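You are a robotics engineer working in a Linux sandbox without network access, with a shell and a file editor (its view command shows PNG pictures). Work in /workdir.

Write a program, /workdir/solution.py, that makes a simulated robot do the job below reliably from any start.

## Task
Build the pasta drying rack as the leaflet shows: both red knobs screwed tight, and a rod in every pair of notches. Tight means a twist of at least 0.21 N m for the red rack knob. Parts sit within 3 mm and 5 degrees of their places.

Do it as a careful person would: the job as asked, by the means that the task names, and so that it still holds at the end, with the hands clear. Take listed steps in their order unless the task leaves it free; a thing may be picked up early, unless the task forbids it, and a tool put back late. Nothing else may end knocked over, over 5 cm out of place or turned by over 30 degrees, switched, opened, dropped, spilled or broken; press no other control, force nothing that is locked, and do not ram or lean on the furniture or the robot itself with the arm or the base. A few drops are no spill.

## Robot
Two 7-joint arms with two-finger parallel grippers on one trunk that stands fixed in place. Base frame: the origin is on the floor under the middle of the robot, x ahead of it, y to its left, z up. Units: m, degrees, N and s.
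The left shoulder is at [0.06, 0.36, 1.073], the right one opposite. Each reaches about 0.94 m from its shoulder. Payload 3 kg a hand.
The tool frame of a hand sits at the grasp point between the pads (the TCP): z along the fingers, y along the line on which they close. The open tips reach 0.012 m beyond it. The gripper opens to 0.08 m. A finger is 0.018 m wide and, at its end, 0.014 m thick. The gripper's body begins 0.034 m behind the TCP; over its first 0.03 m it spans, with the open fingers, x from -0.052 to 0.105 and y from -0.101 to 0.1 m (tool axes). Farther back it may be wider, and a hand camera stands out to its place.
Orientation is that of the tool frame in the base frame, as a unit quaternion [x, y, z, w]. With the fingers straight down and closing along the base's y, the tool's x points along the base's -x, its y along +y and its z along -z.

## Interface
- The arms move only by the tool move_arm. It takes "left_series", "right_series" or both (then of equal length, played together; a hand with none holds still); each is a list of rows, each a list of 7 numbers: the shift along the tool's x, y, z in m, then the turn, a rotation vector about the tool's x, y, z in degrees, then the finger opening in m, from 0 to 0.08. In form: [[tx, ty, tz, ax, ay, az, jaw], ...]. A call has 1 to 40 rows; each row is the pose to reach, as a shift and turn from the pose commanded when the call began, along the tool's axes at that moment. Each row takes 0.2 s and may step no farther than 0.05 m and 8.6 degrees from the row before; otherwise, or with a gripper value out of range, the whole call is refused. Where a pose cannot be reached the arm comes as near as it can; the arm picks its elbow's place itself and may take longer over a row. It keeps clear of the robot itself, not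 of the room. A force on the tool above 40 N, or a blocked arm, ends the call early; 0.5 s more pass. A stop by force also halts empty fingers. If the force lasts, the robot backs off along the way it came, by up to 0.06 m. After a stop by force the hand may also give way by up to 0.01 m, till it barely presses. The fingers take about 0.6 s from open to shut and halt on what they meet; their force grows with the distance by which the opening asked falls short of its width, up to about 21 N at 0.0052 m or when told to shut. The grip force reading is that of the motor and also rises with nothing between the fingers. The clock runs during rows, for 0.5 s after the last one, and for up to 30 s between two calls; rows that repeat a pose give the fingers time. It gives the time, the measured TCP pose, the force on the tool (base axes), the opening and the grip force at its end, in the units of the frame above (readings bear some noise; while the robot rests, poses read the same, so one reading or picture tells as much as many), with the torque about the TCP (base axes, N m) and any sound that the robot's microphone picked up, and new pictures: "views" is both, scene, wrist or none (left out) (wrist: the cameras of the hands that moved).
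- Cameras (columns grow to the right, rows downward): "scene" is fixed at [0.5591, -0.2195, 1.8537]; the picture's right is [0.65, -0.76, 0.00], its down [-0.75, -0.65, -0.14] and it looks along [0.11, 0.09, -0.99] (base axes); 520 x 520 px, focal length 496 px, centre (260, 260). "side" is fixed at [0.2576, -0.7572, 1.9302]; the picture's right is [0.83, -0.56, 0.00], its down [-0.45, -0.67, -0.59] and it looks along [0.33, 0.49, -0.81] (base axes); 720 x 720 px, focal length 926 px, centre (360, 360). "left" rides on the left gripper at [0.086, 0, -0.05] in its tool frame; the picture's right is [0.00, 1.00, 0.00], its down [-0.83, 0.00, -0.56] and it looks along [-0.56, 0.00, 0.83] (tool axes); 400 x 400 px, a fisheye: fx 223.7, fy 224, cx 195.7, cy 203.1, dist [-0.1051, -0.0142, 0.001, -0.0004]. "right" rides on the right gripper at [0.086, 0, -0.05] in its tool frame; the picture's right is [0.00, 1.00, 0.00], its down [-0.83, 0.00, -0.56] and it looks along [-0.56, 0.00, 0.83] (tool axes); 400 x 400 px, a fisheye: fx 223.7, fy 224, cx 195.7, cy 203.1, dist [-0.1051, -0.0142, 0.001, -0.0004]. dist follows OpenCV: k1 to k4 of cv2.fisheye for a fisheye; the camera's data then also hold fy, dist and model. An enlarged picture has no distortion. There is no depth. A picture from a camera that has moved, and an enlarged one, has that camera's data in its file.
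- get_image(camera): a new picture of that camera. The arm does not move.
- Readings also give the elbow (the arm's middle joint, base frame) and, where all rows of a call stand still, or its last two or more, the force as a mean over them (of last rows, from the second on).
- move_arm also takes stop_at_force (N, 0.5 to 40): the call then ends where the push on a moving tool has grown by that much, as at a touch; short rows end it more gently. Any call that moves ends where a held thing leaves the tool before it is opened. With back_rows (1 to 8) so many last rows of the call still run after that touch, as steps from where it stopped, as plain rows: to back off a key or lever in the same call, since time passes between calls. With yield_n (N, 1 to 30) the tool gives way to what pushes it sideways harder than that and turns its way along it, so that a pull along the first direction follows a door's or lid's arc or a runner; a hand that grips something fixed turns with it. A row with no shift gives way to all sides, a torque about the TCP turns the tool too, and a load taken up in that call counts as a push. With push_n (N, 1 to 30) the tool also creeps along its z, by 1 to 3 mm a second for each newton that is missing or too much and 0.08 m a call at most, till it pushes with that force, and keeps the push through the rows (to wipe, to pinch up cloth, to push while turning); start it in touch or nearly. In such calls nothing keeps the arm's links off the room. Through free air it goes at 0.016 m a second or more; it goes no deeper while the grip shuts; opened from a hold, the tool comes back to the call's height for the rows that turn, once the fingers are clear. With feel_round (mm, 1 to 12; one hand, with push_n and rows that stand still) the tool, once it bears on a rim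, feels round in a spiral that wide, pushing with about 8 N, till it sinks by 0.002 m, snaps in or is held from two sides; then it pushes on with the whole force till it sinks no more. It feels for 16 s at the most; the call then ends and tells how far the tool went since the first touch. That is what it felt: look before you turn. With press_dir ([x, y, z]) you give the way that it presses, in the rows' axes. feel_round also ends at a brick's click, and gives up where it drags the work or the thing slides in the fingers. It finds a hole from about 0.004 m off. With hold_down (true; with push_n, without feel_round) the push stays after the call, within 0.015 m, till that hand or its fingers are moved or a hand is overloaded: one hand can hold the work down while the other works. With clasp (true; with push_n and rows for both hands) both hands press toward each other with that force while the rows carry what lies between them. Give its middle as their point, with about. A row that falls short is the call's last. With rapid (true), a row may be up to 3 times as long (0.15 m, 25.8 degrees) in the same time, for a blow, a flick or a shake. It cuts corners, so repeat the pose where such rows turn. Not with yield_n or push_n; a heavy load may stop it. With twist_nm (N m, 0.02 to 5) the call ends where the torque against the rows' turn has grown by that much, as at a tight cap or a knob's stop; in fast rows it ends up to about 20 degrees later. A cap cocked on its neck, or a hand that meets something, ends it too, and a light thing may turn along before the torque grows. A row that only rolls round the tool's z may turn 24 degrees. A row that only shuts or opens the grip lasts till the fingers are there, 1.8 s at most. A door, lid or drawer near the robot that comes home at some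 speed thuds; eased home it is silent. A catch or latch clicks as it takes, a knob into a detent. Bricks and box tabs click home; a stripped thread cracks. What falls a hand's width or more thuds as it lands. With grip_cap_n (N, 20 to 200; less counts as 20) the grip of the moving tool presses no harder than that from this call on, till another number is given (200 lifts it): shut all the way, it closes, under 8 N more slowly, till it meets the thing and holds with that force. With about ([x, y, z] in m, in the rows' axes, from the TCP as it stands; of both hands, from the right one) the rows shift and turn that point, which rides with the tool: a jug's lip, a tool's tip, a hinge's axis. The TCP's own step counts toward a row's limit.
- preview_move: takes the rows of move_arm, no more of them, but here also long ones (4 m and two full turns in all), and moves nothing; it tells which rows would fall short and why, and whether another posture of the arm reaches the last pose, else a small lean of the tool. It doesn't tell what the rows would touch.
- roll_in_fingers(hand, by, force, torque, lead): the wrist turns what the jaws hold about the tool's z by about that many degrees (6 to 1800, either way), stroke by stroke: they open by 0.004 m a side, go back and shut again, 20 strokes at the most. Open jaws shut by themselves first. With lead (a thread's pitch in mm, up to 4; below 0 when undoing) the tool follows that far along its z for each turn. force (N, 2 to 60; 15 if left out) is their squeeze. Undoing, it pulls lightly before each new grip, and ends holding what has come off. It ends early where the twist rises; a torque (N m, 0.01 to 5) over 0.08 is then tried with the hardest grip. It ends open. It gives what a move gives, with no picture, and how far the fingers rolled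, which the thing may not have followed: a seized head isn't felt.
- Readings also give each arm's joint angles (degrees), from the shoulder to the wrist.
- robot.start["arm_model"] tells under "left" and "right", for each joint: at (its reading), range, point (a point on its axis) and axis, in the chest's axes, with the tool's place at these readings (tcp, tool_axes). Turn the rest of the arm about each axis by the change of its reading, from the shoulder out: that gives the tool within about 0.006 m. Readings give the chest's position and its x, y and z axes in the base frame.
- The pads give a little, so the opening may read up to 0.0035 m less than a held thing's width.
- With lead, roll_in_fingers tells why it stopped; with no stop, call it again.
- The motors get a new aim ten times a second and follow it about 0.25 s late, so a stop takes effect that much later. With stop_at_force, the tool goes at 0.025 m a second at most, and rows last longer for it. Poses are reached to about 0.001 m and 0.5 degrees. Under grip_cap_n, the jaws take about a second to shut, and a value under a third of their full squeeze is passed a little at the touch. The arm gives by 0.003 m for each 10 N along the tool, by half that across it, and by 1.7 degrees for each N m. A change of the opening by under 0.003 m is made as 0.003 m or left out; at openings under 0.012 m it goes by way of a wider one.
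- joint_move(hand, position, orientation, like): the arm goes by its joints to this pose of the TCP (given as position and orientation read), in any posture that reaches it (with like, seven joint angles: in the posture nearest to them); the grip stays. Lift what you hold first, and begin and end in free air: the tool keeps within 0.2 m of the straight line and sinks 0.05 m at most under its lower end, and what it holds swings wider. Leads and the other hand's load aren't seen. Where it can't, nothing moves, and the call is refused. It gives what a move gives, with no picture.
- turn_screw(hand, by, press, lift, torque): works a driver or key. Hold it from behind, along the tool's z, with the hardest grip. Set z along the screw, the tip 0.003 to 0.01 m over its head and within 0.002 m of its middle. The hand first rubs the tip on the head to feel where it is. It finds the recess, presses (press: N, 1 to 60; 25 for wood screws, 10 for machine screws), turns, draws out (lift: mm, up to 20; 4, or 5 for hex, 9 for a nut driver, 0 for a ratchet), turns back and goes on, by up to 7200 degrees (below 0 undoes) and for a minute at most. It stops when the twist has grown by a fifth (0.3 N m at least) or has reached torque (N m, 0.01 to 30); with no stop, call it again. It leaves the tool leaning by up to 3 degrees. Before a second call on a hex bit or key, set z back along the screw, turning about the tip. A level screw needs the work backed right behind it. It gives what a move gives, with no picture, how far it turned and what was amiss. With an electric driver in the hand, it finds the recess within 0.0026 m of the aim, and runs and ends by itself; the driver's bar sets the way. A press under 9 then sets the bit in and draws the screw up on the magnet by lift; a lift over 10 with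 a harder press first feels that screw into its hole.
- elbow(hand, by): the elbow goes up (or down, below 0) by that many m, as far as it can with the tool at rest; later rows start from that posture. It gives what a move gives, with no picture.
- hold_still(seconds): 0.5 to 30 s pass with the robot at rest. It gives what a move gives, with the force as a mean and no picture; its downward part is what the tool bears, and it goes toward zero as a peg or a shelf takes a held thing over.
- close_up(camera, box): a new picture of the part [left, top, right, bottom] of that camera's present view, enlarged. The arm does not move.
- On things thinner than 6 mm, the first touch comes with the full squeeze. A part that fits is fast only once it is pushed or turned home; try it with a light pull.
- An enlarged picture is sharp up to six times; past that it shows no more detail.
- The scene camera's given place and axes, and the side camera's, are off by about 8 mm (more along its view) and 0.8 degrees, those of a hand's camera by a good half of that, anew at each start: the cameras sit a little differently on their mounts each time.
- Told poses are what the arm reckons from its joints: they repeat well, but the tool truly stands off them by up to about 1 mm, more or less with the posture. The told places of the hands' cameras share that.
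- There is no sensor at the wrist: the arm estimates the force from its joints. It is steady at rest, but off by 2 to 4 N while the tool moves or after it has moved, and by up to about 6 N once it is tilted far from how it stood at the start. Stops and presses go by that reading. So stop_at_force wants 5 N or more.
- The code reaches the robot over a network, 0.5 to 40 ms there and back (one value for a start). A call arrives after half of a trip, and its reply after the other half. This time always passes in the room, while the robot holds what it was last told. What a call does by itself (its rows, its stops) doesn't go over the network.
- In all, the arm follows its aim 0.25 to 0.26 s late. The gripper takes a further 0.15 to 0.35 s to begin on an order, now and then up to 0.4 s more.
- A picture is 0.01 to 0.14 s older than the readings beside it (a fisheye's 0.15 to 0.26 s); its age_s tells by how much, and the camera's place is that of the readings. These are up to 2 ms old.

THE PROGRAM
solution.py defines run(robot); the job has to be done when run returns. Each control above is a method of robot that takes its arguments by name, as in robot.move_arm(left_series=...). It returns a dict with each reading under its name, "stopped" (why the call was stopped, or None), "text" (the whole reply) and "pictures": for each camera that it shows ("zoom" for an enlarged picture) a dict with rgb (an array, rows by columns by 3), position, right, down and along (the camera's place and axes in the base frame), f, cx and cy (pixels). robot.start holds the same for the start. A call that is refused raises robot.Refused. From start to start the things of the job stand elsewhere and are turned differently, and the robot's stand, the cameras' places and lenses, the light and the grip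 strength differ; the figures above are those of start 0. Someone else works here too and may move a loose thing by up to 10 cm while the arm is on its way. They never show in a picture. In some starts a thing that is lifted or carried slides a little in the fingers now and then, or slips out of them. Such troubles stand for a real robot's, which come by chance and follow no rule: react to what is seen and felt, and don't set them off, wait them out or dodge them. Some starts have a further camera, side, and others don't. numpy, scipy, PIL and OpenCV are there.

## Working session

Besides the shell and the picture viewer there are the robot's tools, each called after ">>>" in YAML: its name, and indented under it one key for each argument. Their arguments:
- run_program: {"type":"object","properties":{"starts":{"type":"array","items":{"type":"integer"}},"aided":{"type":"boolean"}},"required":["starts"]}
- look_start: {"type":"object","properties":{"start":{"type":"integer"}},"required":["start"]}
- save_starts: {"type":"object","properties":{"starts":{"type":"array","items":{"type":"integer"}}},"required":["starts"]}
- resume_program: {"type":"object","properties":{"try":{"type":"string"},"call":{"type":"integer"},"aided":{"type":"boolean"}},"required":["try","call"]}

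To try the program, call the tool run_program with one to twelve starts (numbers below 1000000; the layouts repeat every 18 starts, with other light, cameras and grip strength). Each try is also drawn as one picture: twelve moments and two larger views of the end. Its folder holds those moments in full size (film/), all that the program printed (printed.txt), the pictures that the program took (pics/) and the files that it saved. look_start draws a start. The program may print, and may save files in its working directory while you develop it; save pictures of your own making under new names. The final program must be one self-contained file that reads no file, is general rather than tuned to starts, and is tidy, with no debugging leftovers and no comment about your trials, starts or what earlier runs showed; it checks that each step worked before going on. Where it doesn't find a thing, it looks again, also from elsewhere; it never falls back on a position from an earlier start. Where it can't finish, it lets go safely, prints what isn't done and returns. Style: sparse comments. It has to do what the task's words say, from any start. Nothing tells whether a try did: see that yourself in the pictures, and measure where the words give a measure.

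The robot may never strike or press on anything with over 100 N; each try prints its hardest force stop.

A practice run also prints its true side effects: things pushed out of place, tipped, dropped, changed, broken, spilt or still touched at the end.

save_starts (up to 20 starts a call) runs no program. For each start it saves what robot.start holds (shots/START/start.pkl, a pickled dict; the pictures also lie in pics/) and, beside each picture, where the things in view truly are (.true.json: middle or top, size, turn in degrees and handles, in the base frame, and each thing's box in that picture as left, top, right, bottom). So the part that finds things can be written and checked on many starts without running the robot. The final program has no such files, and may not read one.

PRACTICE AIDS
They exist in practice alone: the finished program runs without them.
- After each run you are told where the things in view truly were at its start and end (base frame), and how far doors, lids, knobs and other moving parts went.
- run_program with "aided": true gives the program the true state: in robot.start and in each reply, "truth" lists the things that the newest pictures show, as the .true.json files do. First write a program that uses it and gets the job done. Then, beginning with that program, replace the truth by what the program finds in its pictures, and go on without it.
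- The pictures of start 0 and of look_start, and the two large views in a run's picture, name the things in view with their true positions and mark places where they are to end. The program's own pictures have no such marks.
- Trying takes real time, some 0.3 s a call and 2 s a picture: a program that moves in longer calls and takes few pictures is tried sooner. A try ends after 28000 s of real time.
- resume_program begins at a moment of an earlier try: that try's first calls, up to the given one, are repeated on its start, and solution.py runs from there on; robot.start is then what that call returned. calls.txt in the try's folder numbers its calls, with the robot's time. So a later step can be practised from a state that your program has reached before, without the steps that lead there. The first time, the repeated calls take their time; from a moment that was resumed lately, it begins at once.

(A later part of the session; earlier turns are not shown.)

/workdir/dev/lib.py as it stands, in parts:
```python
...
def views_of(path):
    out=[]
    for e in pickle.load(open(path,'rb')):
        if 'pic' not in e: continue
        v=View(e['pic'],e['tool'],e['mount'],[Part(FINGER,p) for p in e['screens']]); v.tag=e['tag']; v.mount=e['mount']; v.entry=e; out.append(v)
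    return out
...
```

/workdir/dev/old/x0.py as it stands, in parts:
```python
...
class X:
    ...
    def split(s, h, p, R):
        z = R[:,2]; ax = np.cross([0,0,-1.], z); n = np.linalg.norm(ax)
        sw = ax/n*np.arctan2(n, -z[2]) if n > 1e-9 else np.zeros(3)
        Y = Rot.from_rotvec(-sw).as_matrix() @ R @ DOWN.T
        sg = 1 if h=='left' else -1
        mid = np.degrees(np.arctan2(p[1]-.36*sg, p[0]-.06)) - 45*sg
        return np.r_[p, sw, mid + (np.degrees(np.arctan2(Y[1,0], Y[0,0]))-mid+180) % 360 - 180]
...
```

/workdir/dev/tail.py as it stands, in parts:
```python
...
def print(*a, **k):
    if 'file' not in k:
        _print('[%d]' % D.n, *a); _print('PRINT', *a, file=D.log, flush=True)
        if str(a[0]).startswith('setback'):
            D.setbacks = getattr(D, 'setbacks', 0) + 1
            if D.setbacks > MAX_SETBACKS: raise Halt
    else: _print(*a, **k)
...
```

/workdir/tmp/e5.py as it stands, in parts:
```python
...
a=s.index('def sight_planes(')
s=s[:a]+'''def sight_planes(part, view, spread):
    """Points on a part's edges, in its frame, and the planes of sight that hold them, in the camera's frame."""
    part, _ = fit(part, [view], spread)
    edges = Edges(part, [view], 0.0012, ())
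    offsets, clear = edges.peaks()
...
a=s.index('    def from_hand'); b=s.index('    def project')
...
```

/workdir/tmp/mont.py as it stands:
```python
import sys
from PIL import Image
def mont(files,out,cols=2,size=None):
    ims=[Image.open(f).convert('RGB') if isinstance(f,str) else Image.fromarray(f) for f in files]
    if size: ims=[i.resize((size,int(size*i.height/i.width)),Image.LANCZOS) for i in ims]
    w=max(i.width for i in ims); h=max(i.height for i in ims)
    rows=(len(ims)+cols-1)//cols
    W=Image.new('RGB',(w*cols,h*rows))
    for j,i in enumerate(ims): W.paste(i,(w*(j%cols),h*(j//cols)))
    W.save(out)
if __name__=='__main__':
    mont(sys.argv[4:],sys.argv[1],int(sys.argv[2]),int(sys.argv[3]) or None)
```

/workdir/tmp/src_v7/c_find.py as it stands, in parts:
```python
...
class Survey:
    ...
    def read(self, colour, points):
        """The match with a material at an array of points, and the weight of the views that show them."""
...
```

```bash
cd /workdir; cat dev/rv.py dev/state.py dev/tail.py dev/stress.py
```

```text
exec(open('/workdir/dev/lib.py').read())
import re
SHAPES=dict(SH)
t=open('/workdir/dev/tail.py').read(); 
class D: job=None
exec(t[t.index('def unplain'):t.index('def snapshot')])
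KEY={'upright':UPRIGHT,'notched rail':RAIL,'knob':KNOB,'drying rod':ROD}
def truths(views):
    T=[]
    for v in views:
        for t in v.entry['truth'] or []:
            for k,s in KEY.items():
                if k in t['name'] and not any(s is o and np.linalg.norm(np.subtract(c,t['centre']))<.004 for o,c,_ in T): T.append((s,np.array(t['centre']),t))
    return T
class Off(Job):
    def sweep(self): return [(None,v) for v in self.V[:7]]
    def rack_view(self,arm):
        v=self.V[7]; self.base,b=fit(self.base,[v],(0.003,0.003,0,0,0,1.5),screens=self.rack); return v
    def view_of(self,*a,**k): return self.V[8]
    def inspect_rack(self):
        if 'rack_view' not in self.V[7].tag: return self.V[6],[]
        r=super().inspect_rack(); self.notes.append('filled%s strays%d'%([PLACES.index(p) for p in self.filled],len(r[1]))); return r
    def err(self,part):
        return min([np.linalg.norm(c-part.middle) for s,c,_ in self.T if s is part.shape],default=1)
    def examine(self,part):
        e=self.err(part); self.notes.append('%s%s%.0f'%(part.shape.name[:3],'~' if e<.02 else '!',e*1e3)+('@%.2f,%.2f'%tuple(part.middle[:2]) if e>.02 else ''))
        if e>.02: self.forget(part)
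if os.environ.get('S'):
    _bf=best_fit
    def best_fit(group,views,*a,**k):
        p,b=_bf(group,views,*a,**k); f=sys._getframe(1)
        if p.shape.name==os.environ['S'] and 'survey' in f.f_locals: print('  ',len(group),p.middle.round(3),'tilt%.0f b%.2f like%.2f err%.0f'%(p.tilt,b,f.f_locals['survey'].likeness(p),D.job.err(p)*1e3),'T'*f.f_locals.get('thorough',0))
        return p,b
for run in sys.argv[1:]:
    d='/workdir/runs/'+run; V=views_of(d+'/log.pkl'); L=open(d+'/log.txt').read()
    if run<'038':
        b=truth_of(int(run.split('start')[1]))['pasta rack base'][0]
        for side in 'left','right':
            W=[v for v in V if v.entry['side']==side]; cal=[v for v in W if 'calibrate' in v.tag][:3]
            m=solve_mount(Part(BASE,flat(*b['centre'][:2],.7705,b['yaw'])),cal,[v for v in V[:7] if v in W],cal[0].mount,0)[0]
            for v in W: v.camera=v.tool@m
    calls=[int(c) for c in re.findall(r'== review call (\d+)',L)]; first=None
    for n,c in enumerate(calls):
        if os.environ.get('R') and n!=int(os.environ['R']): continue
        i=next((i for i,v in enumerate(V) if 'sweep' in v.tag and int(v.tag.split()[0].split('/')[1])>c),None)
        if i is None or len(V)<i+9: continue
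        job=D.job=Off.__new__(Off); job.left=job.right=None
        st=pickle.load(open(d+'/states/%d.pkl'%c,'rb'))[1]; job.__dict__.update({k:unplain(v) for k,v in st.items()})
        job.V,job.notes,job.T=V[i:i+9],[],truths(V[i:i+9])
        job.phantoms=[]
        if n==0:
            job.table=.7405; job.calibrated=True; job.base=job.find_slab(Survey(job.V[:7],.7405),BASE)
        else:
            job.board,job.tray=first if first and not os.environ.get('FRESH') else (None,None)
            job.loose=[p for p in job.loose if job.err(p)<.02]
        t0=time.time()
        try: job.review()
        except Setback as e: job.notes.append(str(e))
        first=first or (job.board,job.tray)
        bad=['%s%.0f'%(p.shape.name[:3],job.err(p)*1e3) for p in job.loose if job.err(p)>.004]
        print(run,c,'%.0fs'%(time.time()-t0),'board',job.board.middle[:2].round(3),'%.0f'%heading(job.board.pose[:3,0]),'tray',job.tray.middle[:2].round(3),'%.0f'%heading(job.tray.pose[:3,0]),' '.join(job.notes),'| missing',{s.name:job.missing(s) for s in KEY.values() if job.missing(s)},'off',bad,flush=True)
# load(run, call) -> job restored from a dev snapshot, with readings from the nearest log line
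exec(open('/workdir/dev/lib.py').read())
import types
_t=open('/workdir/dev/tail.py').read()
SHAPES=dict(SH); 
class D: job=None
exec(_t[_t.index('def unplain'):_t.index('def snapshot')])
def load(run,call):
    s=int(run.split('start')[1])%18
    r=types.SimpleNamespace(start=pickle.load(open(f'/workdir/shots/{s}/start.pkl','rb')),Refused=Exception)
    job=D.job=Job(r); n,st,arms=pickle.load(open(f'/workdir/runs/{run}/states/{call}.pkl','rb'))
    job.__dict__.update({k:unplain(v) for k,v in st.items()})
    for a in job.arms: a.__dict__.update({k:unplain(v) for k,v in arms[a.side].items()})
    return job


# ================================================================ DEV TAIL
import pickle, os, time, sys, traceback, io, inspect
np.set_printoptions(suppress=True, linewidth=200, precision=4)
MM = np.array([1e3, 1e3, 1e3, 1, 1, 1])
SHAPES = {s.name: s for s in (BASE, BOARD, TRAY, RAIL, UPRIGHT, KNOB, ROD, FINGER, PALM, PADS)}
class D:
    n = 0; views = []; log = None; job = None; truth = None; t0 = time.time()
def note(*a):
    print(*a, file=D.log, flush=True)
def caller():
    out = []
    f = sys._getframe(2)
    while f:
        n = f.f_code.co_name
        if not n.startswith(('<', 'dev_')) and n not in ('play', 'move', 'best_fit', 'identify', 'look_at_load', 'advance', 'build', 'run', 'mount'): out.append(n)
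        if n in ('run',): break
        f = f.f_back
    return '<'.join(out[:4])
_call = Bench.call
def dev_call(self, name, **a):
    reply = _call(self, name, **a); D.n += 1; D.reply = reply
    if name != 'close_up' and name != 'get_image':
        h = a.get('hand') or ('right' if 'right_series' in a else 'left' if 'left_series' in a else D.hand); D.hand = h
        arm = self.left if h == 'left' else self.right
        c = arm.coordinates(arm.tool)
        note(D.n, 't%.0f' % reply['clock'], name[:4], h[0].upper(), len(a.get(h + '_series', '')), caller(), {k: v for k, v in a.items() if 'series' not in k and k != 'seconds'} or '',
             c[:3], 'yaw%.1f sl%.0f' % (c[6], slant(arm.tool)), 'F', reply[h + '_contact_force'], 'T', reply[h + '_torque'], 'gap', reply[h + '_finger_gap'], reply[h + '_grasp_force'], 'q', ' '.join('%d' % q for q in reply[h + '_joint angles']))
        for l in reply['text'].split('\n'):
            if l and not l.startswith(('left_', 'right_', 'chest', 'clock', 'left joints', 'right joints', 'stops so', 'truth')): note('   >>', l[:300])
        if reply['stopped']: note('   STOPPED:', reply['stopped'][:200])
    return reply
D.hand = 'left'
Bench.call = dev_call
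_look = Arm.look
def dev_look(self, *a, **k):
    v = _look(self, *a, **k); v.number = len(D.views)
    v.entry = dict(tag='%d/%d %s' % (v.number, D.n, caller()), pic=dict(rgb=v.rgb, f=v.f, cx=v.centre[0] + .5, cy=v.centre[1] + .5), tool=v.tool, mount=self.mount, side=self.side,
                   screens=[s.pose for s in v.screens[:2]], parts=[], truth=D.reply.get('truth'), view=v)
    D.views.append(v.entry); note(D.n, 'LOOK', v.number, caller(), 'f%d' % v.f)
    return v
Arm.look = dev_look
def true_parts(things):
    P = []
    for t in things or []:
        c = np.array(t['centre']); n = t['name']
        if 'rack base' in n: P.append((BASE, c, t))
        if 'upright' in n: P.append((UPRIGHT, c + [0, 0, .00075], t))
        if 'notched rail' in n: P.append((RAIL, c, t))
        if 'knob' in n: P.append((KNOB, c, t))
        if 'drying rod' in n: P.append((ROD, c, t))
        if 'parts board' in n: P.append((BOARD, c, t))
    return P
def versus(part, views):
    T = [(np.linalg.norm(c - part.middle), c, t) for s, c, t in true_parts(views[-1].entry['truth']) if s is part.shape]
    if not T: return ''
    d, c, t = min(T, key=lambda x: x[0])
    return 'err %s true yaw %s tilt %s' % (((part.middle - c) * 1e3).round(1), t['yaw'], t['tilt'])
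_fit = fit
def dev_fit(part, views, spread, frame=None, screens=()):
    seen, backed = _fit(part, views, spread, frame, screens)
    who = caller()
    if not who.startswith(('solve_mount', 'sight_planes')):
        F = shift(*part.middle) if frame is None else frame
        note('   FIT', part.shape.name, [v.number for v in views][-3:], who.split('<')[0], '%.2f' % backed, 'mid', seen.middle, 'yaw%.1f tilt%.1f' % (heading(seen.pose[:3, 2 if part.shape is ROD else 0]), seen.tilt),
             'moved', (untwist(inverse(F) @ seen.pose @ inverse(part.pose) @ F) * MM).round(1), versus(seen, views))
        for v in views: v.entry.setdefault('fits', []).append((part.shape.name, part.pose, seen.pose, backed))
    return seen, backed
fit = dev_fit
class Pick(pickle.Pickler):
    def persistent_id(self, o):
        if isinstance(o, Shape): return ('shape', o.name)
        if isinstance(o, Place): return ('place', PLACES.index(o))
        if o is D.robot: return ('robot', 0)
        if isinstance(o, Part): return None
        if isinstance(o, Job): return ('job', 0)
class Unpick(pickle.Unpickler):
    def persistent_load(self, p): return SHAPES[p[1]] if p[0] == 'shape' else PLACES[p[1]] if p[0] == 'place' else D.robot if p[0] == 'robot' else D.job
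def plain(o):
    if isinstance(o, Part): return ('Part', o.shape.name, o.pose)
    if isinstance(o, Shape): return ('Shape', o.name)
    if isinstance(o, Place): return ('Place', PLACES.index(o))
    if isinstance(o, Arm): return ('Arm', o.side)
    if isinstance(o, (list, set, tuple)): return (type(o).__name__, [plain(x) for x in o])
    if isinstance(o, dict): return ('dict', [(plain(k), plain(v)) for k, v in o.items()])
    if isinstance(o, np.ndarray) and o.size > 1000: return ('raw', np.float16(o))
    return ('raw', o)
def unplain(p):
    k = p[0]
    if k == 'Part': return Part(SHAPES[p[1]], p[2])
    if k == 'Shape': return SHAPES[p[1]]
    if k == 'Place': return PLACES[p[1]]
    if k == 'Arm': return getattr(D.job, p[1])
    if k == 'dict': return {unplain(a): unplain(b) for a, b in p[1]}
    if k == 'raw': return np.float32(p[1]) if isinstance(p[1], np.ndarray) and p[1].dtype == np.float16 else p[1]
    return dict(list=list, set=set, tuple=tuple)[k](unplain(x) for x in p[1])
def snapshot(job):
    st = {k: plain(v) for k, v in job.__dict__.items() if k not in ('robot', 'readings', 'arms', 'left', 'right', 'review')}
    arms = {a.side: {k: plain(v) for k, v in a.__dict__.items() if k not in ('bench', 'lens')} | {'lens': ('raw', {k: v for k, v in a.lens.items() if k != 'rgb'})} for a in job.arms}
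    os.makedirs('states', exist_ok=True); pickle.dump((D.n, st, arms), open('states/%d.pkl' % D.n, 'wb'))
def restore(robot, path):
    job = D.job = Job.__new__(Job); job.robot, job.readings = robot, robot.start
    job.arms = job.left, job.right = Arm.__new__(Arm), Arm.__new__(Arm)
    D.n, st, arms = pickle.load(open(path, 'rb'))
    for a, side in zip(job.arms, ('left', 'right')):
        a.bench = job; a.__dict__.update({k: unplain(v) for k, v in arms[side].items()})
    job.__dict__.update({k: unplain(v) for k, v in st.items()})
    for a in job.arms:
        if a.reading('grasp_force') > 10: a.opening = 0
    job.call('hold_still', seconds=0.5)
    return job
def dev_wrap(name):
    inner = getattr(Job, name)
    def dev_step(self, *a, **k):
        if name in ('advance', 'review'): snapshot(self)
        note('==', name, 'call', D.n, 'real %d' % (time.time() - D.t0), [x.shape.name + str(x.middle) if isinstance(x, Part) else 'place%d' % PLACES.index(x) for x in a if isinstance(x, (Part, Place))])
        try: r = inner(self, *a, **k)
        except Setback as e: note('== SETBACK in', name, e); raise
        if name == 'review':
            note('   table %.4f' % self.table)
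            for t in self.things(): note('   THING', t.shape.name, t.middle, 'yaw%.1f tilt%.1f' % (heading(t.pose[:3, 2 if t.shape is ROD else 0]), t.tilt))
        return r
    setattr(Job, name, dev_step)
for _name in 'advance review mount set_aside tip slide tow square tighten let_go inspect_rack screw'.split():
    if hasattr(Job, _name): dev_wrap(_name)
class Halt(BaseException): pass
_print = print
def print(*a, **k):
    if 'file' not in k:
        _print('[%d]' % D.n, *a); _print('PRINT', *a, file=D.log, flush=True)
        if str(a[0]).startswith('setback'):
            D.setbacks = getattr(D, 'setbacks', 0) + 1
            if D.setbacks > MAX_SETBACKS: raise Halt
    else: _print(*a, **k)
MAX_SETBACKS, RESUME, main = 99, None, None
_run = run
def run(robot):
    global Job
    D.log, D.robot = open('log.txt', 'w'), robot
    try:
        job = D.job = restore(robot, RESUME) if RESUME else Job(robot)
        if main: main(job)
        else:
            if RESUME:
                review = job.review
                def once(): job.review = review
                if job.calibrated and not os.environ.get('X') and SKIP_REVIEW: job.review = once
            cls = Job; Job = lambda robot: job
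            try: _run(robot)
            finally: Job = cls
    except Halt: _print('halted')
    except Exception: traceback.print_exc(limit=-4, file=sys.stdout)
    finally:
        for e in D.views:
            v = e.pop('view'); e['mount'] = inverse(v.tool) @ v.camera
        pickle.dump(D.views, open('log.pkl', 'wb'))
        _print('calls', D.n, 'views', len(D.views), 'real %d' % (time.time() - D.t0))
SKIP_REVIEW = True
# emulates drops by opening the fingers early in a carry; the knobs get only one stroke
_rng=np.random.default_rng(int(time.time()*1e3)%2**31+os.getpid()); _drops=[]
_take,_travel=Job.take,Job.travel
def dev_take(self,arm,part,hold):
    _take(self,arm,part,hold); n=part.shape.name
    D.drop=_rng.random()<P_DROP[n] and _drops.count(n)<MAX_DROP[n]
def dev_travel(self,arm,goal):
    if arm.load and getattr(D,'drop',0):
        D.drop=0; _drops.append(arm.load.name)
        rows=arm.path([arm.tool,*self.route(arm,goal)],.04); k=int(_rng.integers(1,13)); rows=(rows+rows[-1:]*15)[:k+3]
        back=inverse(arm.tool); w=arm.gap+.008
        self.call('move_arm',**{arm.side+'_series':[[*map(float,untwist(back@r)),0.0 if i<k-1 else float(w)] for i,r in enumerate(rows)]})
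        arm.grip(0); raise Setback('STRESS drop %s row %d at %s'%(arm.load.name,k,arm.tool[:3,3].round(2)))
    _travel(self,arm,goal)
def dev_screw(self,arm,place,axis,idle):
    self.turn_knob(arm,axis,min(275,arm.winding(arm.tool)+125),7,0.001,twist_nm=0.25)
    arm.grip(.038); arm.move(shift(z=.05)@arm.tool,step=.012); self.tight.add(place)
Job.take,Job.travel,Job.screw=dev_take,dev_travel,dev_screw
```

```bash
cd /workdir; cat src/b_see.py; cat dev/lib.py
```

```text
# ---------------------------------------------------------------- measuring in pictures

class View:
    """An enlarged picture from a hand's camera, with the hand's state when it was taken."""

    def __init__(self, picture, tool, mount, screens):
        self.rgb, self.f = picture["rgb"], picture["f"]
        self.centre = np.array([picture["cx"], picture["cy"]]) - 0.5
        self.tool, self.camera, self.screens = tool, tool @ mount, screens
        self.blurred = {}

    @property
    def eye(self):
        return self.camera[:3, 3]

    def posed(self, tool, mount, screens=()):
        """The same picture, taken to be from another pose."""
        view = copy.copy(self)
        view.tool, view.camera, view.screens = tool, tool @ mount, screens
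        return view

    def project(self, points):
        seen = apply(inverse(self.camera), points)
        return seen[..., :2] / seen[..., 2:].clip(1e-4) * self.f + self.centre

    def shows(self, points, screens=()):
        spots = self.project(points)
        shown = ((spots > 2) & (spots < np.array(self.rgb.shape[1::-1]) - 3)).all(axis=1)
        for screen in [*self.screens, *screens]:
            if shown.any():
                shown[shown] = ~screen.hides(self.eye, points[shown])
        return shown

    def colours(self, points, blur=0.7):
        """Logarithmic colours at an array of points of shape (rows, columns, 3)."""
        level = max(0, round(np.log2(blur / 0.7) * 2))
        if level not in self.blurred:
            self.blurred[level] = np.log(cv2.GaussianBlur(np.float32(self.rgb), (0, 0), 0.7 * 2 ** (level / 2)) + 12)
        spots = np.float32(self.project(points)).clip(-9, 9999)
        return cv2.remap(self.blurred[level], spots[..., 0], spots[..., 1], cv2.INTER_LINEAR,
                         borderMode=cv2.BORDER_REPLICATE)


class Edges:
    """How strongly the pictures change across a part's edges, up to reach to either side."""

    def __init__(self, part, views, reach, screens):
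        self.offsets = np.linspace(-reach, reach, 41)
        found = [self.scan(part, view, number, screens) for number, view in enumerate(views)]
        found = [rows for rows in found if rows]
        if not found:
            raise Setback(f"the {part.shape.name} is not in view")
        self.points, self.ways, self.across, self.marks, self.pixel, self.view, self.strength = map(
            np.concatenate, zip(*found))

    def scan(self, part, view, number, screens):
        points, ways, marks = part.shape.edges(apply(inverse(part.pose), view.eye), 6 / view.f)
        points, ways = apply(part.pose, points), ways @ part.pose[:3, :3].T
        shown = view.shows(points, [part, *screens])
        if shown.sum() < 4:
            return None
        points, ways, marks = points[shown], ways[shown], marks[shown]
        across = unit(np.cross(ways, points - view.eye))
        along = unit(np.cross(points - view.eye, across))
        pixel = (points - view.eye) @ view.camera[:3, 2] / view.f
        half = np.maximum(pixel, self.offsets[1] - self.offsets[0])[:, None, None]
        line = points[:, None] + self.offsets[:, None] * across[:, None]
        blur = 0.7 * np.median(half[:, 0, 0] / pixel)
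        change = sum(side * view.colours(line + half * (side * across + slide * along)[:, None], blur)
                     for side in (-1, 1) for slide in (-1.5, 0, 1.5)) / 3
        return points, ways, across, marks, pixel, np.full(len(points), number), np.linalg.norm(change, axis=2)

    def slopes(self, frame):
        """How far each point moves across its edge for a small twist in frame."""
        points, across = apply(inverse(frame), self.points), self.across @ frame[:3, :3]
        return np.c_[across, np.radians(np.cross(points, across))]

    def peaks(self):
        """The offset of the likeliest edge at each point, and how clear that edge is (0 to 1)."""
        before, here, after = self.strength[:, :-2], self.strength[:, 1:-1], self.strength[:, 2:]
        nearness = np.exp(-1.5 * (self.offsets[1:-1] / self.offsets[-1]) ** 2)
        worth = np.where((here >= before) & (here > after), here * nearness, 0)
        pick = np.arange(len(worth)), worth.argmax(axis=1)
        bend = (before[pick] - 2 * here[pick] + after[pick]).clip(max=-1e-9)
        between = (0.5 * (before[pick] - after[pick]) / bend).clip(-0.5, 0.5)
        clear = np.where(worth[pick] > 0, here[pick] ** 2 / (here[pick] ** 2 + 0.06 ** 2), 0)
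        return self.offsets[1:-1][pick[1]] + between * (self.offsets[1] - self.offsets[0]), clear


def search_step(edges, slopes, spread, moved):
    """The twist that brings most edge points onto strong changes, by repeated random draws."""
    reach, count = edges.offsets[-1], len(edges.offsets)
    worth = np.float32(edges.strength / (edges.strength + 0.15))
    worth = cv2.GaussianBlur(worth, (5, 1), 0.8) - worth.mean(axis=1, keepdims=True)
    worth[:, [0, -1]] = 0
    rows = np.arange(len(worth))[::max(1, len(worth) // 400)]
    scaled = slopes[rows] * spread
    cover = np.linalg.inv(np.eye(6) + scaled.T @ scaled / len(rows) / (reach / 3.5) ** 2)
    mean = np.zeros(6)
    for draws in (3000, 600, 400, 300):
        tries = np.vstack([mean, mean + RANDOM.standard_normal((draws, 6)) @ np.linalg.cholesky(cover).T])
        index = np.rint((tries @ scaled.T / reach + 1) * (count - 1) / 2).clip(0, count - 1).astype(int)
        score = worth[rows, index].mean(axis=1) - 0.002 * ((tries + moved / spread) ** 2).sum(axis=1)
        best = tries[np.argsort(-score)[:12]]
        mean, cover = best[0], 0.3 * np.cov(best.T) + 0.06 * cover
    return mean * spread


def settle_step(edges, slopes, spread, moved):
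    offsets, clear = edges.peaks()
    noise = np.hypot(0.00015, 0.5 * edges.pixel)
    step = np.zeros(6)
    for _ in range(6):
        weights = clear / (1 + ((offsets - slopes @ step) / noise) ** 2) / (3 * noise) ** 2
        step = np.linalg.solve(slopes.T @ (slopes * weights[:, None]) + np.diag(spread ** -2),
                               slopes.T @ (weights * offsets) - moved / spread ** 2)
    return step


def fit(part, views, spread, frame=None, screens=()):
    """The part as the views show it, and the share of its edges that they bear out.

    spread tells how far it may be off: three shifts and three turns in frame, by default
    the base's axes at the part's middle.
    """
    frame = shift(*part.middle) if frame is None else frame
    spread, moved = np.maximum(spread, [1e-5] * 3 + [1e-3] * 3), np.zeros(6)
    edges = Edges(part, views, 0.001, screens)
    fine = max(0.0007, 2.5 * np.median(edges.pixel))
    reach = 3 * np.percentile(np.linalg.norm(edges.slopes(frame) * spread, axis=1), 85)
    stages = [(search_step, reach / 2.5 ** i) for i in range(5) if reach / 2.5 ** i > fine]
    placed = part
    for step, width in stages + [(settle_step, 1.4 * fine), (settle_step, fine), (settle_step, fine)]:
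        edges = Edges(placed, views, width, screens)
        moved = moved + step(edges, edges.slopes(shift(*frame[:3, :3] @ moved[:3]) @ frame), spread, moved)
        placed = Part(part.shape, frame @ twist(moved) @ inverse(frame) @ part.pose)
    return placed, backing(placed, views, screens)


def backing(part, views, screens=()):
    """The share of a part's edges that the views bear out; a bar's ends have to be borne out too."""
    edges = Edges(part, views, 0.001, screens)
    edges = Edges(part, views, max(0.001, 3 * np.median(edges.pixel)), screens)
    offsets, clear = edges.peaks()
    hits = clear * (np.abs(offsets) < np.maximum(0.0004, edges.pixel))
    return min(hits.mean(), hits[edges.marks].mean() + 0.2) if part.shape.ends and edges.marks.sum() > 12 else hits.mean()


def best_fit(guesses, views, spread, frame=None, screens=(), enough=1.0):
    """The fit that is borne out best, out of those from several guesses; frame may be a function of the guess."""
    fits = []
    for guess in guesses:
        try:
            fits.append(fit(guess, views, spread, frame(guess) if callable(frame) else frame, screens))
        except Setback:
            fits.append((guess, 0.0))
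        if fits[-1][1] >= enough:
            break
    return max(fits, key=lambda found: found[1])


def slid(part):
    """The part, and for a rod or upright the same shifted along its length."""
    slides = (0, 0.012, -0.012, 0.024, -0.024) if part.shape.ends else (0,)
    return [Part(part.shape, part.pose @ shift(z=slide)) for slide in slides]


def sight_planes(part, view, spread):
    """Points on a part's edges, in its frame, and the planes of sight that hold them, in the camera's frame."""
    part, _ = fit(part, [view], spread)
    edges = Edges(part, [view], 0.0012, ())
    offsets, clear = edges.peaks()
    planes = unit(np.cross(edges.ways, edges.points + offsets[:, None] * edges.across - view.eye))
    return apply(inverse(part.pose), edges.points[clear > 0.5]), planes[clear > 0.5] @ view.camera[:3, :3]


def solve_mount(base, views, pad_views, mount, rise):
    """The camera's true pose on its hand, from views of the base out of several directions and of the open pads.

    Also gives the base's pose, whose height may be off by rise, and how badly the worst view agrees.
    """
    def placed(change):
        change = change * (0.004, 0.004, 0.004, 0.4, 0.4, 0.4, 0.01, 0.01, rise, 2)
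        return mount @ twist(change[:6]), base.pose @ flat(*change[6:])

    def misses(change):
        camera, pose = placed(change)
        frames = [inverse(view.tool @ camera) @ pose for view in views] + [inverse(camera)] * len(pad_views)
        return [(apply(frame, points) * planes).sum(axis=1) for frame, (points, planes) in zip(frames, sights)]

    change = np.zeros(10)
    for number, spread in enumerate([0.007, 0.003, 0.001]):
        camera, pose = placed(change)
        sights = [sight_planes(Part(BASE, pose), view.posed(view.tool, camera, view.screens),
                               [spread] * 3 + [0.3, 0.3, 200 * spread]) for view in views]
        sights += [sight_planes(Part(PADS, shift()), view.posed(shift(), camera), [0.6 * spread] * 3 + [0.4] * 3)
                   for view in pad_views if number]
        for softness in 0.003, 0.0003:
            change = least_squares(lambda c: np.r_[np.arctan(np.concatenate(misses(c)) / softness), c], change).x
    return *placed(change), max(np.median(np.abs(miss)) if len(miss) else np.inf for miss in misses(change))
import pickle, json, glob, sys, time, os
sys.path.insert(0,'/workdir/tmp')
from mont import mont
for f in sorted(glob.glob('/workdir/src/[a-z]_*.py')): exec(compile(open(f).read(), f, 'exec'))
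np.set_printoptions(suppress=True, linewidth=200, precision=4)
def views_of(path):
    out=[]
    for e in pickle.load(open(path,'rb')):
        if 'pic' not in e: continue
        v=View(e['pic'],e['tool'],e['mount'],[Part(FINGER,p) for p in e['screens']]); v.tag=e['tag']; v.mount=e['mount']; v.entry=e; out.append(v)
    return out
def truth_of(start):
    T={}
    j=json.load(open(f'/workdir/shots/{start}/pics/000_scene.true.json'))
    for t in (j if isinstance(j,list) else j['things']): T.setdefault(t['name'],[]).append(t)
    return T
def overlay(view, parts, scale=2, screens=None, colours=None):
    im=cv2.resize(view.rgb,None,fx=scale,fy=scale,interpolation=cv2.INTER_CUBIC)
    for k,p in enumerate(parts):
        pts,w,m=p.shape.edges(apply(inverse(p.pose),view.eye),3/view.f)
        pts=apply(p.pose,pts); ok=view.shows(pts,parts if screens is None else [p,*screens])
        c=(colours or [(0,255,0),(0,255,255),(255,0,255),(60,60,255)]); c=c[k%len(c)]
        for u in (view.project(pts[ok])+.5)*scale-.5:
            x,y=np.rint(u).astype(int)
            if 0<=x<im.shape[1] and 0<=y<im.shape[0]: im[y,x]=c
    return im
SH={s.name:s for s in (BASE,BOARD,TRAY,RAIL,UPRIGHT,KNOB,ROD)}
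def sheet(path,out='/workdir/tmp/a.png',sel=None,cols=4,size=500,draw=True):
    V=views_of(path)
    if sel is not None: V=[V[i] for i in sel]
    ims=[]
    for v in V:
        im=overlay(v,[Part(SH[n],p) for n,p in v.entry.get('parts',[])] if draw else [],size/v.rgb.shape[1])
        cv2.putText(im,str(v.tag),(4,16),0,.55,(255,255,255),1); ims.append(im)
    mont(ims,out,cols,size)
def topview(m,extra=(),S=700):
    im=np.full((int(.62*S),int(1.5*S),3),235,np.uint8)
    def px(P): P=np.atleast_2d(P); return np.int32(np.c_[(.85-P[:,1])*S,(1.08-P[:,0])*S])
    if m.ground is not None:
        g=px(GRID[m.ground>0]); ok=(g[:,0]>=0)&(g[:,0]<im.shape[1])&(g[:,1]>=0)&(g[:,1]<im.shape[0]); g=g[ok]
        mk=np.zeros(im.shape[:2],np.uint8); mk[g[:,1],g[:,0]]=1; im[cv2.dilate(mk,np.ones((2,2)))>0]=(225,215,170)
    col=dict(**{'shaded wood':(200,130,50)},wood=(220,150,70),dark=(90,70,60),stained=(140,110,90),brown=(110,50,30),red=(230,20,20))
    for t in sorted(list(m.things()),key=lambda t:t.high[2]):
        for s in t.shape.solids: cv2.fillConvexPoly(im,cv2.convexHull(px(apply(t.pose,s.points))),col[t.shape.colour])
    for t in extra: cv2.polylines(im,[cv2.convexHull(px(t.corners))],True,(0,0,255),1)
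    for a in m.arms: cv2.circle(im,tuple(map(int,px(a.shoulder)[0])),int(.78*S),(0,150,0),1)
    return im
```

```bash
cd /workdir; sed -n 95,334p src/a_geo.py; for r in 042_start24 042_start31 042_start32 042_start35; do echo $r; grep "^== review\|PRINT" runs/$r/log.txt | cut -c1-90 | sed 's/== review call/R/; s/ real.*//; s/PRINT setback: //; s/STRESS//' | tr '\n' ';'; echo; done
```

```text
def rectangle(x0, x1, y0, y1, z):
    return np.array([[x0, y0, z], [x1, y0, z], [x1, y1, z], [x0, y1, z]])


def strokes(points, closed=True):
    points = np.asarray(points, float)
    pairs = np.stack([points, np.roll(points, -1, axis=0)], axis=1)
    return pairs if closed else pairs[:-1]


def skin(low, high, gap):
    """Points that cover the surface of a box."""
    low, high = np.minimum(low, high), np.maximum(low, high)
    axes = [np.linspace(a, b, int(np.ceil((b - a) / gap)) + 1) for a, b in zip(low, high)]
    grid = np.stack(np.meshgrid(*axes), axis=-1).reshape(-1, 3)
    return grid[(np.isclose(grid, low) | np.isclose(grid, high)).any(axis=1)]


class Solid:
    """A convex piece, given by points on its surface."""

    def __init__(self, points):
        self.points = np.asarray(points, float)
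        self.planes = np.unique(ConvexHull(self.points).equations.round(6), axis=0)
        self.low, self.high = self.points.min(axis=0), self.points.max(axis=0)

    def hides(self, eye, points):
        normals, offsets = self.planes[:, :3], self.planes[:, 3] + 0.00015
        start, rate = normals @ eye + offsets, (points - eye) @ normals.T
        rate[np.abs(rate) < 1e-12] = 1e-12
        cut = -start / rate
        return np.where(rate < 0, cut, 0).max(axis=1) < np.where(rate > 0, cut, 1).min(axis=1).clip(max=1)

    def outline(self, eye):
        rays = unit(self.points - eye)
        along = unit(rays.min(axis=0) + rays.max(axis=0))
        plane = (rays / (rays @ along).clip(0.02)[:, None]) @ np.linalg.svd(along[None])[2][1:].T
        return strokes(self.points[cv2.convexHull(np.float32(plane * 1e3), returnPoints=False)[:, 0]])


class Shape:
    """Rounded pieces and ends show their outlines, sharp pieces show lines; marks and ends tell most."""

    def __init__(self, name, colour, rounded=(), ends=(), sharp=(), lines=(), marks=(), turned=False):
        self.name, self.colour, self.turned = name, colour, turned
        self.rounded, self.ends = [Solid(points) for points in rounded], [Solid(points) for points in ends]
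        self.solids = self.rounded + self.ends + [Solid(points) for points in sharp]
        self.lines = np.vstack([np.zeros((0, 2, 3)), *lines])
        self.marks = np.vstack([np.zeros((0, 2, 3)), *marks])
        self.low = np.min([s.low for s in self.solids], axis=0)
        self.high = np.max([s.high for s in self.solids], axis=0)
        self.middle, self.radius = (self.low + self.high) / 2, np.linalg.norm(self.high - self.low) / 2
        self.corners = block(self.low, self.high)
        self.points = np.vstack([s.points for s in self.solids])
        self.boxes = np.array([(s.low, s.high) for s in self.solids])
        self.cover = np.vstack([skin(s.low, s.high, 0.012) for s in self.solids])

    def hides(self, eye, points):
        rays, middle = unit(points - eye), self.middle - eye
        near = np.linalg.norm(np.cross(rays, middle), axis=1) < self.radius
        if near.any():
            near[near] = np.any([s.hides(eye, points[near]) for s in self.solids], axis=0)
        return near

    def distance(self, columns):
        if self.turned:
            columns = np.array([np.hypot(columns[0], columns[1]), 0 * columns[1], columns[2]])
        out = np.maximum(self.boxes[:, 0, :, None] - columns, columns - self.boxes[:, 1, :, None])
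        return (np.sqrt((np.maximum(out, 0) ** 2).sum(axis=1)) + np.minimum(out.max(axis=1), 0)).min(axis=0)

    def edges(self, eye, gap):
        """Points on the edges, gap radians apart as seen from eye; their directions; which are marks."""
        marks = np.vstack([self.marks] + [s.outline(eye) for s in self.ends])
        pairs = np.vstack([marks, self.lines] + [s.outline(eye) for s in self.rounded])
        is_mark = np.arange(len(pairs)) < len(marks)
        runs, ranges = pairs[:, 1] - pairs[:, 0], np.linalg.norm(pairs - eye, axis=2)
        spans = np.linalg.norm(np.diff(unit(pairs - eye), axis=1)[:, 0], axis=1) * np.where(is_mark, 2.5, 1)
        ends = np.cumsum(spans)
        steps = np.arange(gap / 2, ends[-1], gap)
        index = np.searchsorted(ends, steps)
        share = 1 - (ends[index] - steps) / spans[index]
        share = share * ranges[index, 0] / (share * ranges[index, 0] + (1 - share) * ranges[index, 1])
        end = (0.001 / np.linalg.norm(runs[index], axis=1)).clip(max=0.3)
        points = pairs[index, 0] + (end + (1 - 2 * end) * share)[:, None] * runs[index]
        return points, unit(runs[index]), is_mark[index]


# ---------------------------------------------------------------- the parts

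HOLE_X = 0.09
FOOT_Z, RAIL_SEAT_Z, TENON_Z, KNOB_SEAT_Z, STUD_Z = -0.019, 0.15, 0.1665, 0.168, 0.18
RAIL_Z, ROD_Z, RIB_Y = 0.018, 0.0145, 0.0975
NOTCH_X = sorted(side * (0.03 + 0.026 * i) for side in (-1, 1) for i in range(4))
BOARD_HOLES, BOARD_PEGS = [(0.015, -0.06), (0.085, -0.06)], [(-0.05, -0.06), (-0.105, -0.06)]


def slab(name, colour, half_x, half_y, thickness, corner, marks=(), pieces=(), lines=()):
    """A board with rounded corners; its origin is the middle of its top."""
    arcs = ring(corner, 0, 16)
    rim = np.array([arcs[(4 * k + i) % 16] + (sx * (half_x - corner), sy * (half_y - corner), 0)
                    for k, (sx, sy) in enumerate([(1, 1), (-1, 1), (-1, -1), (1, -1)]) for i in range(5)])
    foot = rim - (0, 0, thickness)
    return Shape(name, colour, sharp=[np.vstack([rim, foot]), *pieces], lines=[strokes(rim), strokes(foot), *lines],
                 marks=marks)


def make_rail():
    half_x, half_y, floor = 0.1218, 0.0128, 0.0095
    ends = [-half_x] + [x + side * 0.007 for x in NOTCH_X for side in (-1, 1)] + [half_x]
    teeth = list(zip(ends[::2], ends[1::2]))
    curve = [(-0.007, RAIL_Z), (-0.0054, 0.0131), (-0.003, 0.0102), (0, floor)]
    curve += [(-x, z) for x, z in curve[-2::-1]]
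    lines = [strokes(rectangle(a, b, -half_y, half_y, RAIL_Z)) for a, b in teeth]
    lines += [strokes([(x + u, y, z) for u, z in curve], False) for x in NOTCH_X for y in (-half_y, half_y)]
    lines += [strokes(rectangle(-half_x, half_x, -half_y, half_y, 0))]
    lines += [[[(x, y, 0), (x, y, RAIL_Z)]] for x in (-half_x, half_x) for y in (-half_y, half_y)]
    pieces = [block((a, -half_y, 0), (b, half_y, RAIL_Z)) for a, b in teeth]
    pieces += [block((-half_x, -half_y, 0), (half_x, half_y, floor))]
    return Shape("rail", "brown", sharp=pieces, lines=lines,
                 marks=[strokes(rectangle(-0.0075, 0.0075, -0.0075, 0.0075, z)) for z in (0, RAIL_Z)])


BASE = slab("base", "wood", 0.12, 0.07, 0.03, 0.012,
            marks=[strokes(rectangle(x - 0.0076, x + 0.0076, -0.0076, 0.0076, 0)) for x in (-HOLE_X, HOLE_X)])
BOARD = slab("parts board", "dark", 0.135, 0.1, 0.016, 0.01,
             pieces=[lathe((0.0025, 0), (0.0025, 0.008)) + (x, y, 0) for x, y in BOARD_PEGS])
TRAY = slab("rod board", "stained", 0.125, 0.125, 0.004, 0.003,
            pieces=[block((-0.125, y - 0.006, 0), (0.125, y + 0.006, 0.0198)) for y in (-RIB_Y, RIB_Y)],
            lines=[strokes(rectangle(x - 0.008, x + 0.008, y - 0.006, y + 0.006, 0.02))
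                   for x in 0.03 * np.arange(-3, 4) for y in (-RIB_Y, RIB_Y)])
RAIL = make_rail()
UPRIGHT = Shape("upright", "wood",
                rounded=[block((-0.0109, -0.0109, 0.001), (0.0109, 0.0109, RAIL_SEAT_Z - 0.001), 0.001),
                         lathe((0.003, TENON_Z - 0.002), (0.003, STUD_Z - 0.0015), (0.002, STUD_Z - 0.0005))],
                ends=[block((-0.007, -0.007, FOOT_Z), (0.007, 0.007, 0.004), 0.0007),
                      block((-0.0069, -0.0069, RAIL_SEAT_Z - 0.004), (0.0069, 0.0069, TENON_Z), 0.001)])
KNOB = Shape("knob", "red", turned=True,
             rounded=[lathe((0.011, 0.004), (0.0145, 0.008), (0.0145, 0.018), (0.014, 0.02), (0.0125, 0.0215),
                            (0.0105, 0.022)), lathe((0.011, 0), (0.011, 0.004))],
             lines=[strokes(ring(0.011, 0)), strokes(ring(0.0145, 0.008))], marks=[strokes(ring(0.0034, 0, 12))])
ROD = Shape("rod", "wood", turned=True, rounded=[lathe((0.005, -0.108), (0.005, 0.108))], ends=[
    lathe(*[(r, side * z) for r, z in [(0.0062, 0.1055), (0.0075, 0.107), (0.0075, 0.1125), (0.0065, 0.1155),
                                       (0.004, 0.1165)]]) for side in (-1, 1)])
FINGER = Shape("finger", None, sharp=[np.vstack([block((-0.01, 0, -0.008), (0.01, 0.016, 0.013)),
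                                                 block((-0.012, 0, -0.04), (0.012, 0.028, -0.02))])])
PADS = Shape("pads", None, sharp=[block((-0.009, 0.04, -0.006), (0.009, 0.048, 0.009)) * (1, side, 1) for side in (-1, 1)],
             marks=[strokes(np.multiply(line, (1, side, 1)), False) for side in (-1, 1) for line in (
                 [(0.009, 0.041, 0.009), (0.009, 0.0495, 0.009), (0.009, 0.0495, -0.006)],
                 [(0.009, 0.0482, -0.006), (-0.009, 0.0482, -0.006), (-0.009, 0.041, -0.006)])])
PALM = Shape("palm", None, sharp=[block((-0.02, -0.1, -0.06), (0.02, 0.1, -0.0335))])


class Part:
    def __init__(self, shape, pose):
        self.shape = shape
        self.put(pose)

    def put(self, pose):
        self.pose, self.middle, self.corners = pose, apply(pose, self.shape.middle), apply(pose, self.shape.corners)
        self.low, self.high = self.corners.min(axis=0), self.corners.max(axis=0)

    @property
    def lowest(self):
        return apply(self.pose, self.shape.points)[:, 2].min()

    @property
    def tilt(self):
        return angle_between(self.pose[:3, 2], UP)

    @property
    def standing(self):
        return self.shape is UPRIGHT and self.tilt < 45

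    def hides(self, eye, points):
        back = inverse(self.pose)
        return self.shape.hides(apply(back, eye), apply(back, points))

    def distance(self, points, within=0.1):
        """Distances of points from the part; beyond within they are only rough."""
        columns = self.pose[:3, :3].T @ points.T - (self.pose[:3, 3] @ self.pose[:3, :3])[:, None]
        distances = np.maximum(self.shape.low[:, None] - columns, columns - self.shape.high[:, None]).max(axis=0)
        near = distances < within
        if near.any():
            distances[near] = self.shape.distance(columns.compress(near, axis=1))
        return distances

    def gap(self, things):
        points = apply(self.pose, self.shape.cover)
        return min(thing.distance(points).min() for thing in things)


def resting(shape, attitude, x, y, floor):
    """The part in this attitude with its middle over (x, y), lying on a floor."""
    middle = apply(attitude, shape.middle)
    return Part(shape, shift(x - middle[0], y - middle[1], floor - Part(shape, attitude).lowest) @ attitude)


def level(part):
    """A frame in the middle of a lying bar, with x along it and y horizontal."""
    axis = part.pose[:3, 0 if part.shape is RAIL else 2]
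    return flat(*part.middle, heading(axis)) @ turn(y=angle_between(axis, UP) - 90)


def squared(part):
    """A lying bar as it will sit between the pads, which even out its roll."""
    if part.shape is KNOB or part.standing:
        return part
    frame = level(part)
    roll = heading((inverse(frame) @ part.pose)[1:3, 1])
    return Part(part.shape, frame @ turn(x=-roll if part.shape is ROD else -wrap(roll, 90)) @ inverse(frame) @ part.pose)


def evened(pose):
    """The rotation that sets the steepest axis of a pose upright."""
    axis = pose[:3, np.abs(pose[2, :3]).argmax()]
    axis = axis * np.sign(axis[2])
    return turn(*unit(np.cross(axis, UP)) * angle_between(axis, UP))


class Place:
    """Where a part belongs, in the frame of the rack's base."""

    def __init__(self, shape, offset):
        self.shape, self.offset = shape, offset

    def on(self, base):
        return Part(self.shape, base.pose @ self.offset)

    def beside(self, shape):
        """The place of that shape at the same end of the base."""
        return next(other for other in PLACES if other.shape is shape and other.offset[0, 3] == self.offset[0, 3])


PLACES = [Place(shape, flat(x, 0, z, yaw)) for shape, z, yaw in
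          [(UPRIGHT, 0, 0), (RAIL, RAIL_SEAT_Z, 90), (KNOB, KNOB_SEAT_Z, 0)] for x in (-HOLE_X, HOLE_X)]
PLACES += [Place(ROD, shift(0, y, RAIL_SEAT_Z + ROD_Z) @ turn(y=90)) for y in NOTCH_X]


042_start24
R 2; drop knob row 7 at [0.65 0.67 0.79];R 142; drop knob row 3 at [0.64 0.68 0.79];R 219; drop upright row 2 at [0.73 0.23 0.98];R 305; drop upright row 2 at [0.82 0.32 0.98];R 417;a upright was not found;R 603;the fingers missed the upright;R 683;the fingers missed the upright;R 782;the fingers missed the upright;R 866;the fingers missed the upright;R 967;the fingers missed the upright;R 1039;the upright is not where it was;R 1134;the fingers missed the upright;R 1212;the fingers missed the upright;R 1296;the fingers missed the upright;
042_start31
R 2; drop knob row 3 at [0.82 0.29 1.  ];R 78; drop upright row 10 at [0.71 0.13 0.96];R 181;no view of the upright;R 260; drop upright row 12 at [0.71 0.13 0.96];R 342;a upright was not found;R 484;a upright was not found;R 553;no view of the upright;R 618;a upright was not found;R 690;no view of the upright;R 754;no view of the upright;R 813;no view of the upright;R 872;no view of the upright;R 932;no view of the upright;R 961;no view of the upright;
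042_start32
R 2; drop upright row 8 at [0.76 0.05 0.96];R 123;stopped in row 4 (left hand): the held thing left the tool; the commanded p;R 215;stopped in row 9 (left hand): the held thing left the tool; the commanded p;R 287; drop rail row 5 at [0.7  0.56 0.81];R 373; drop upright row 12 at [0.7  0.26 0.95];R 438; drop rail row 3 at [0.52 0.43 0.81];R 538;the rail is not where it was;R 726; drop rod row 10 at [ 0.67 -0.19  0.83];R 775; drop rod row 6 at [ 0.81 -0.16  1.01];R 875;stopped in row 4 (right hand): the held thing left the tool; the commanded ;R 939; drop rod row 2 at [ 0.72 -0.4   0.98];R 1021;the rail is not where it was;R 1132;the rail is not where it was;R 1227;a knob was not found;
042_start35
R 2; drop upright row 10 at [0.67 0.18 0.98];R 83;the upright is not where it was;R 137; drop upright row 10 at [0.69 0.18 0.98];R 207;the upright is not where it was;R 338; drop rail row 3 at [0.47 0.34 0.83];R 463;a rail was not found;R 554;a rail was not found;R 610;a rail was not found;R 646;a rail was not found;R 690;a rail was not found;R 726;a rail was not found;R 770;a rail was not found;R 813;a rail was not found;R 856;a rail was not found;
```

```bash
cd /workdir; cat > tmp/rel.py <<'E'
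exec(open('/workdir/dev/lib.py').read())
ims=[]
for run,c in [('042_start31',484),('042_start31',181),('042_start24',417)]:
    V=views_of(f'/workdir/runs/{run}/log.pkl')
    i=next(i for i,v in enumerate(V) if 'sweep' in v.tag and int(v.tag.split()[0].split('/')[1])>c)
    for k in (4,7,8):
        ims.append(V[i+k].rgb.copy())
    print(run,c,V[i+7].tag,V[i+8].tag,[(t['name'],t['centre'],t['yaw'],t['tilt']) for t in V[i+7].entry['truth'] if 'upright' in t['name'] or 'rack base' in t['name']])
mont(ims,'/workdir/tmp/a.png',3,420)
E
python tmp/rel.py
```

```text
042_start31 484 131/510 rack_view<inspect_rack<review 132/513 view_of<inspect_rack<review [('pasta rack base', [0.699, 0.069, 0.755], 22.0, 0), ('pasta rack upright', [0.728, 0.095, 0.781], -80.0, 90), ('pasta rack upright', [0.615, 0.036, 0.85], -156.0, 0)]
042_start31 181 49/207 rack_view<inspect_rack<review 50/210 view_of<inspect_rack<review [('pasta rack base', [0.785, 0.088, 0.755], -30.0, 0), ('pasta rack upright', [0.855, 0.37, 0.843], -90.0, 0), ('pasta rack upright', [0.698, 0.141, 0.861], -120.0, 7)]
042_start24 417 114/443 rack_view<inspect_rack<review 115/446 view_of<inspect_rack<review [('pasta rack base', [0.734, 0.121, 0.755], -137.0, 0), ('pasta rack upright', [0.873, 0.249, 0.768], 87.0, 87), ('pasta rack upright', [0.676, 0.264, 0.751], -53.0, 90)]
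```

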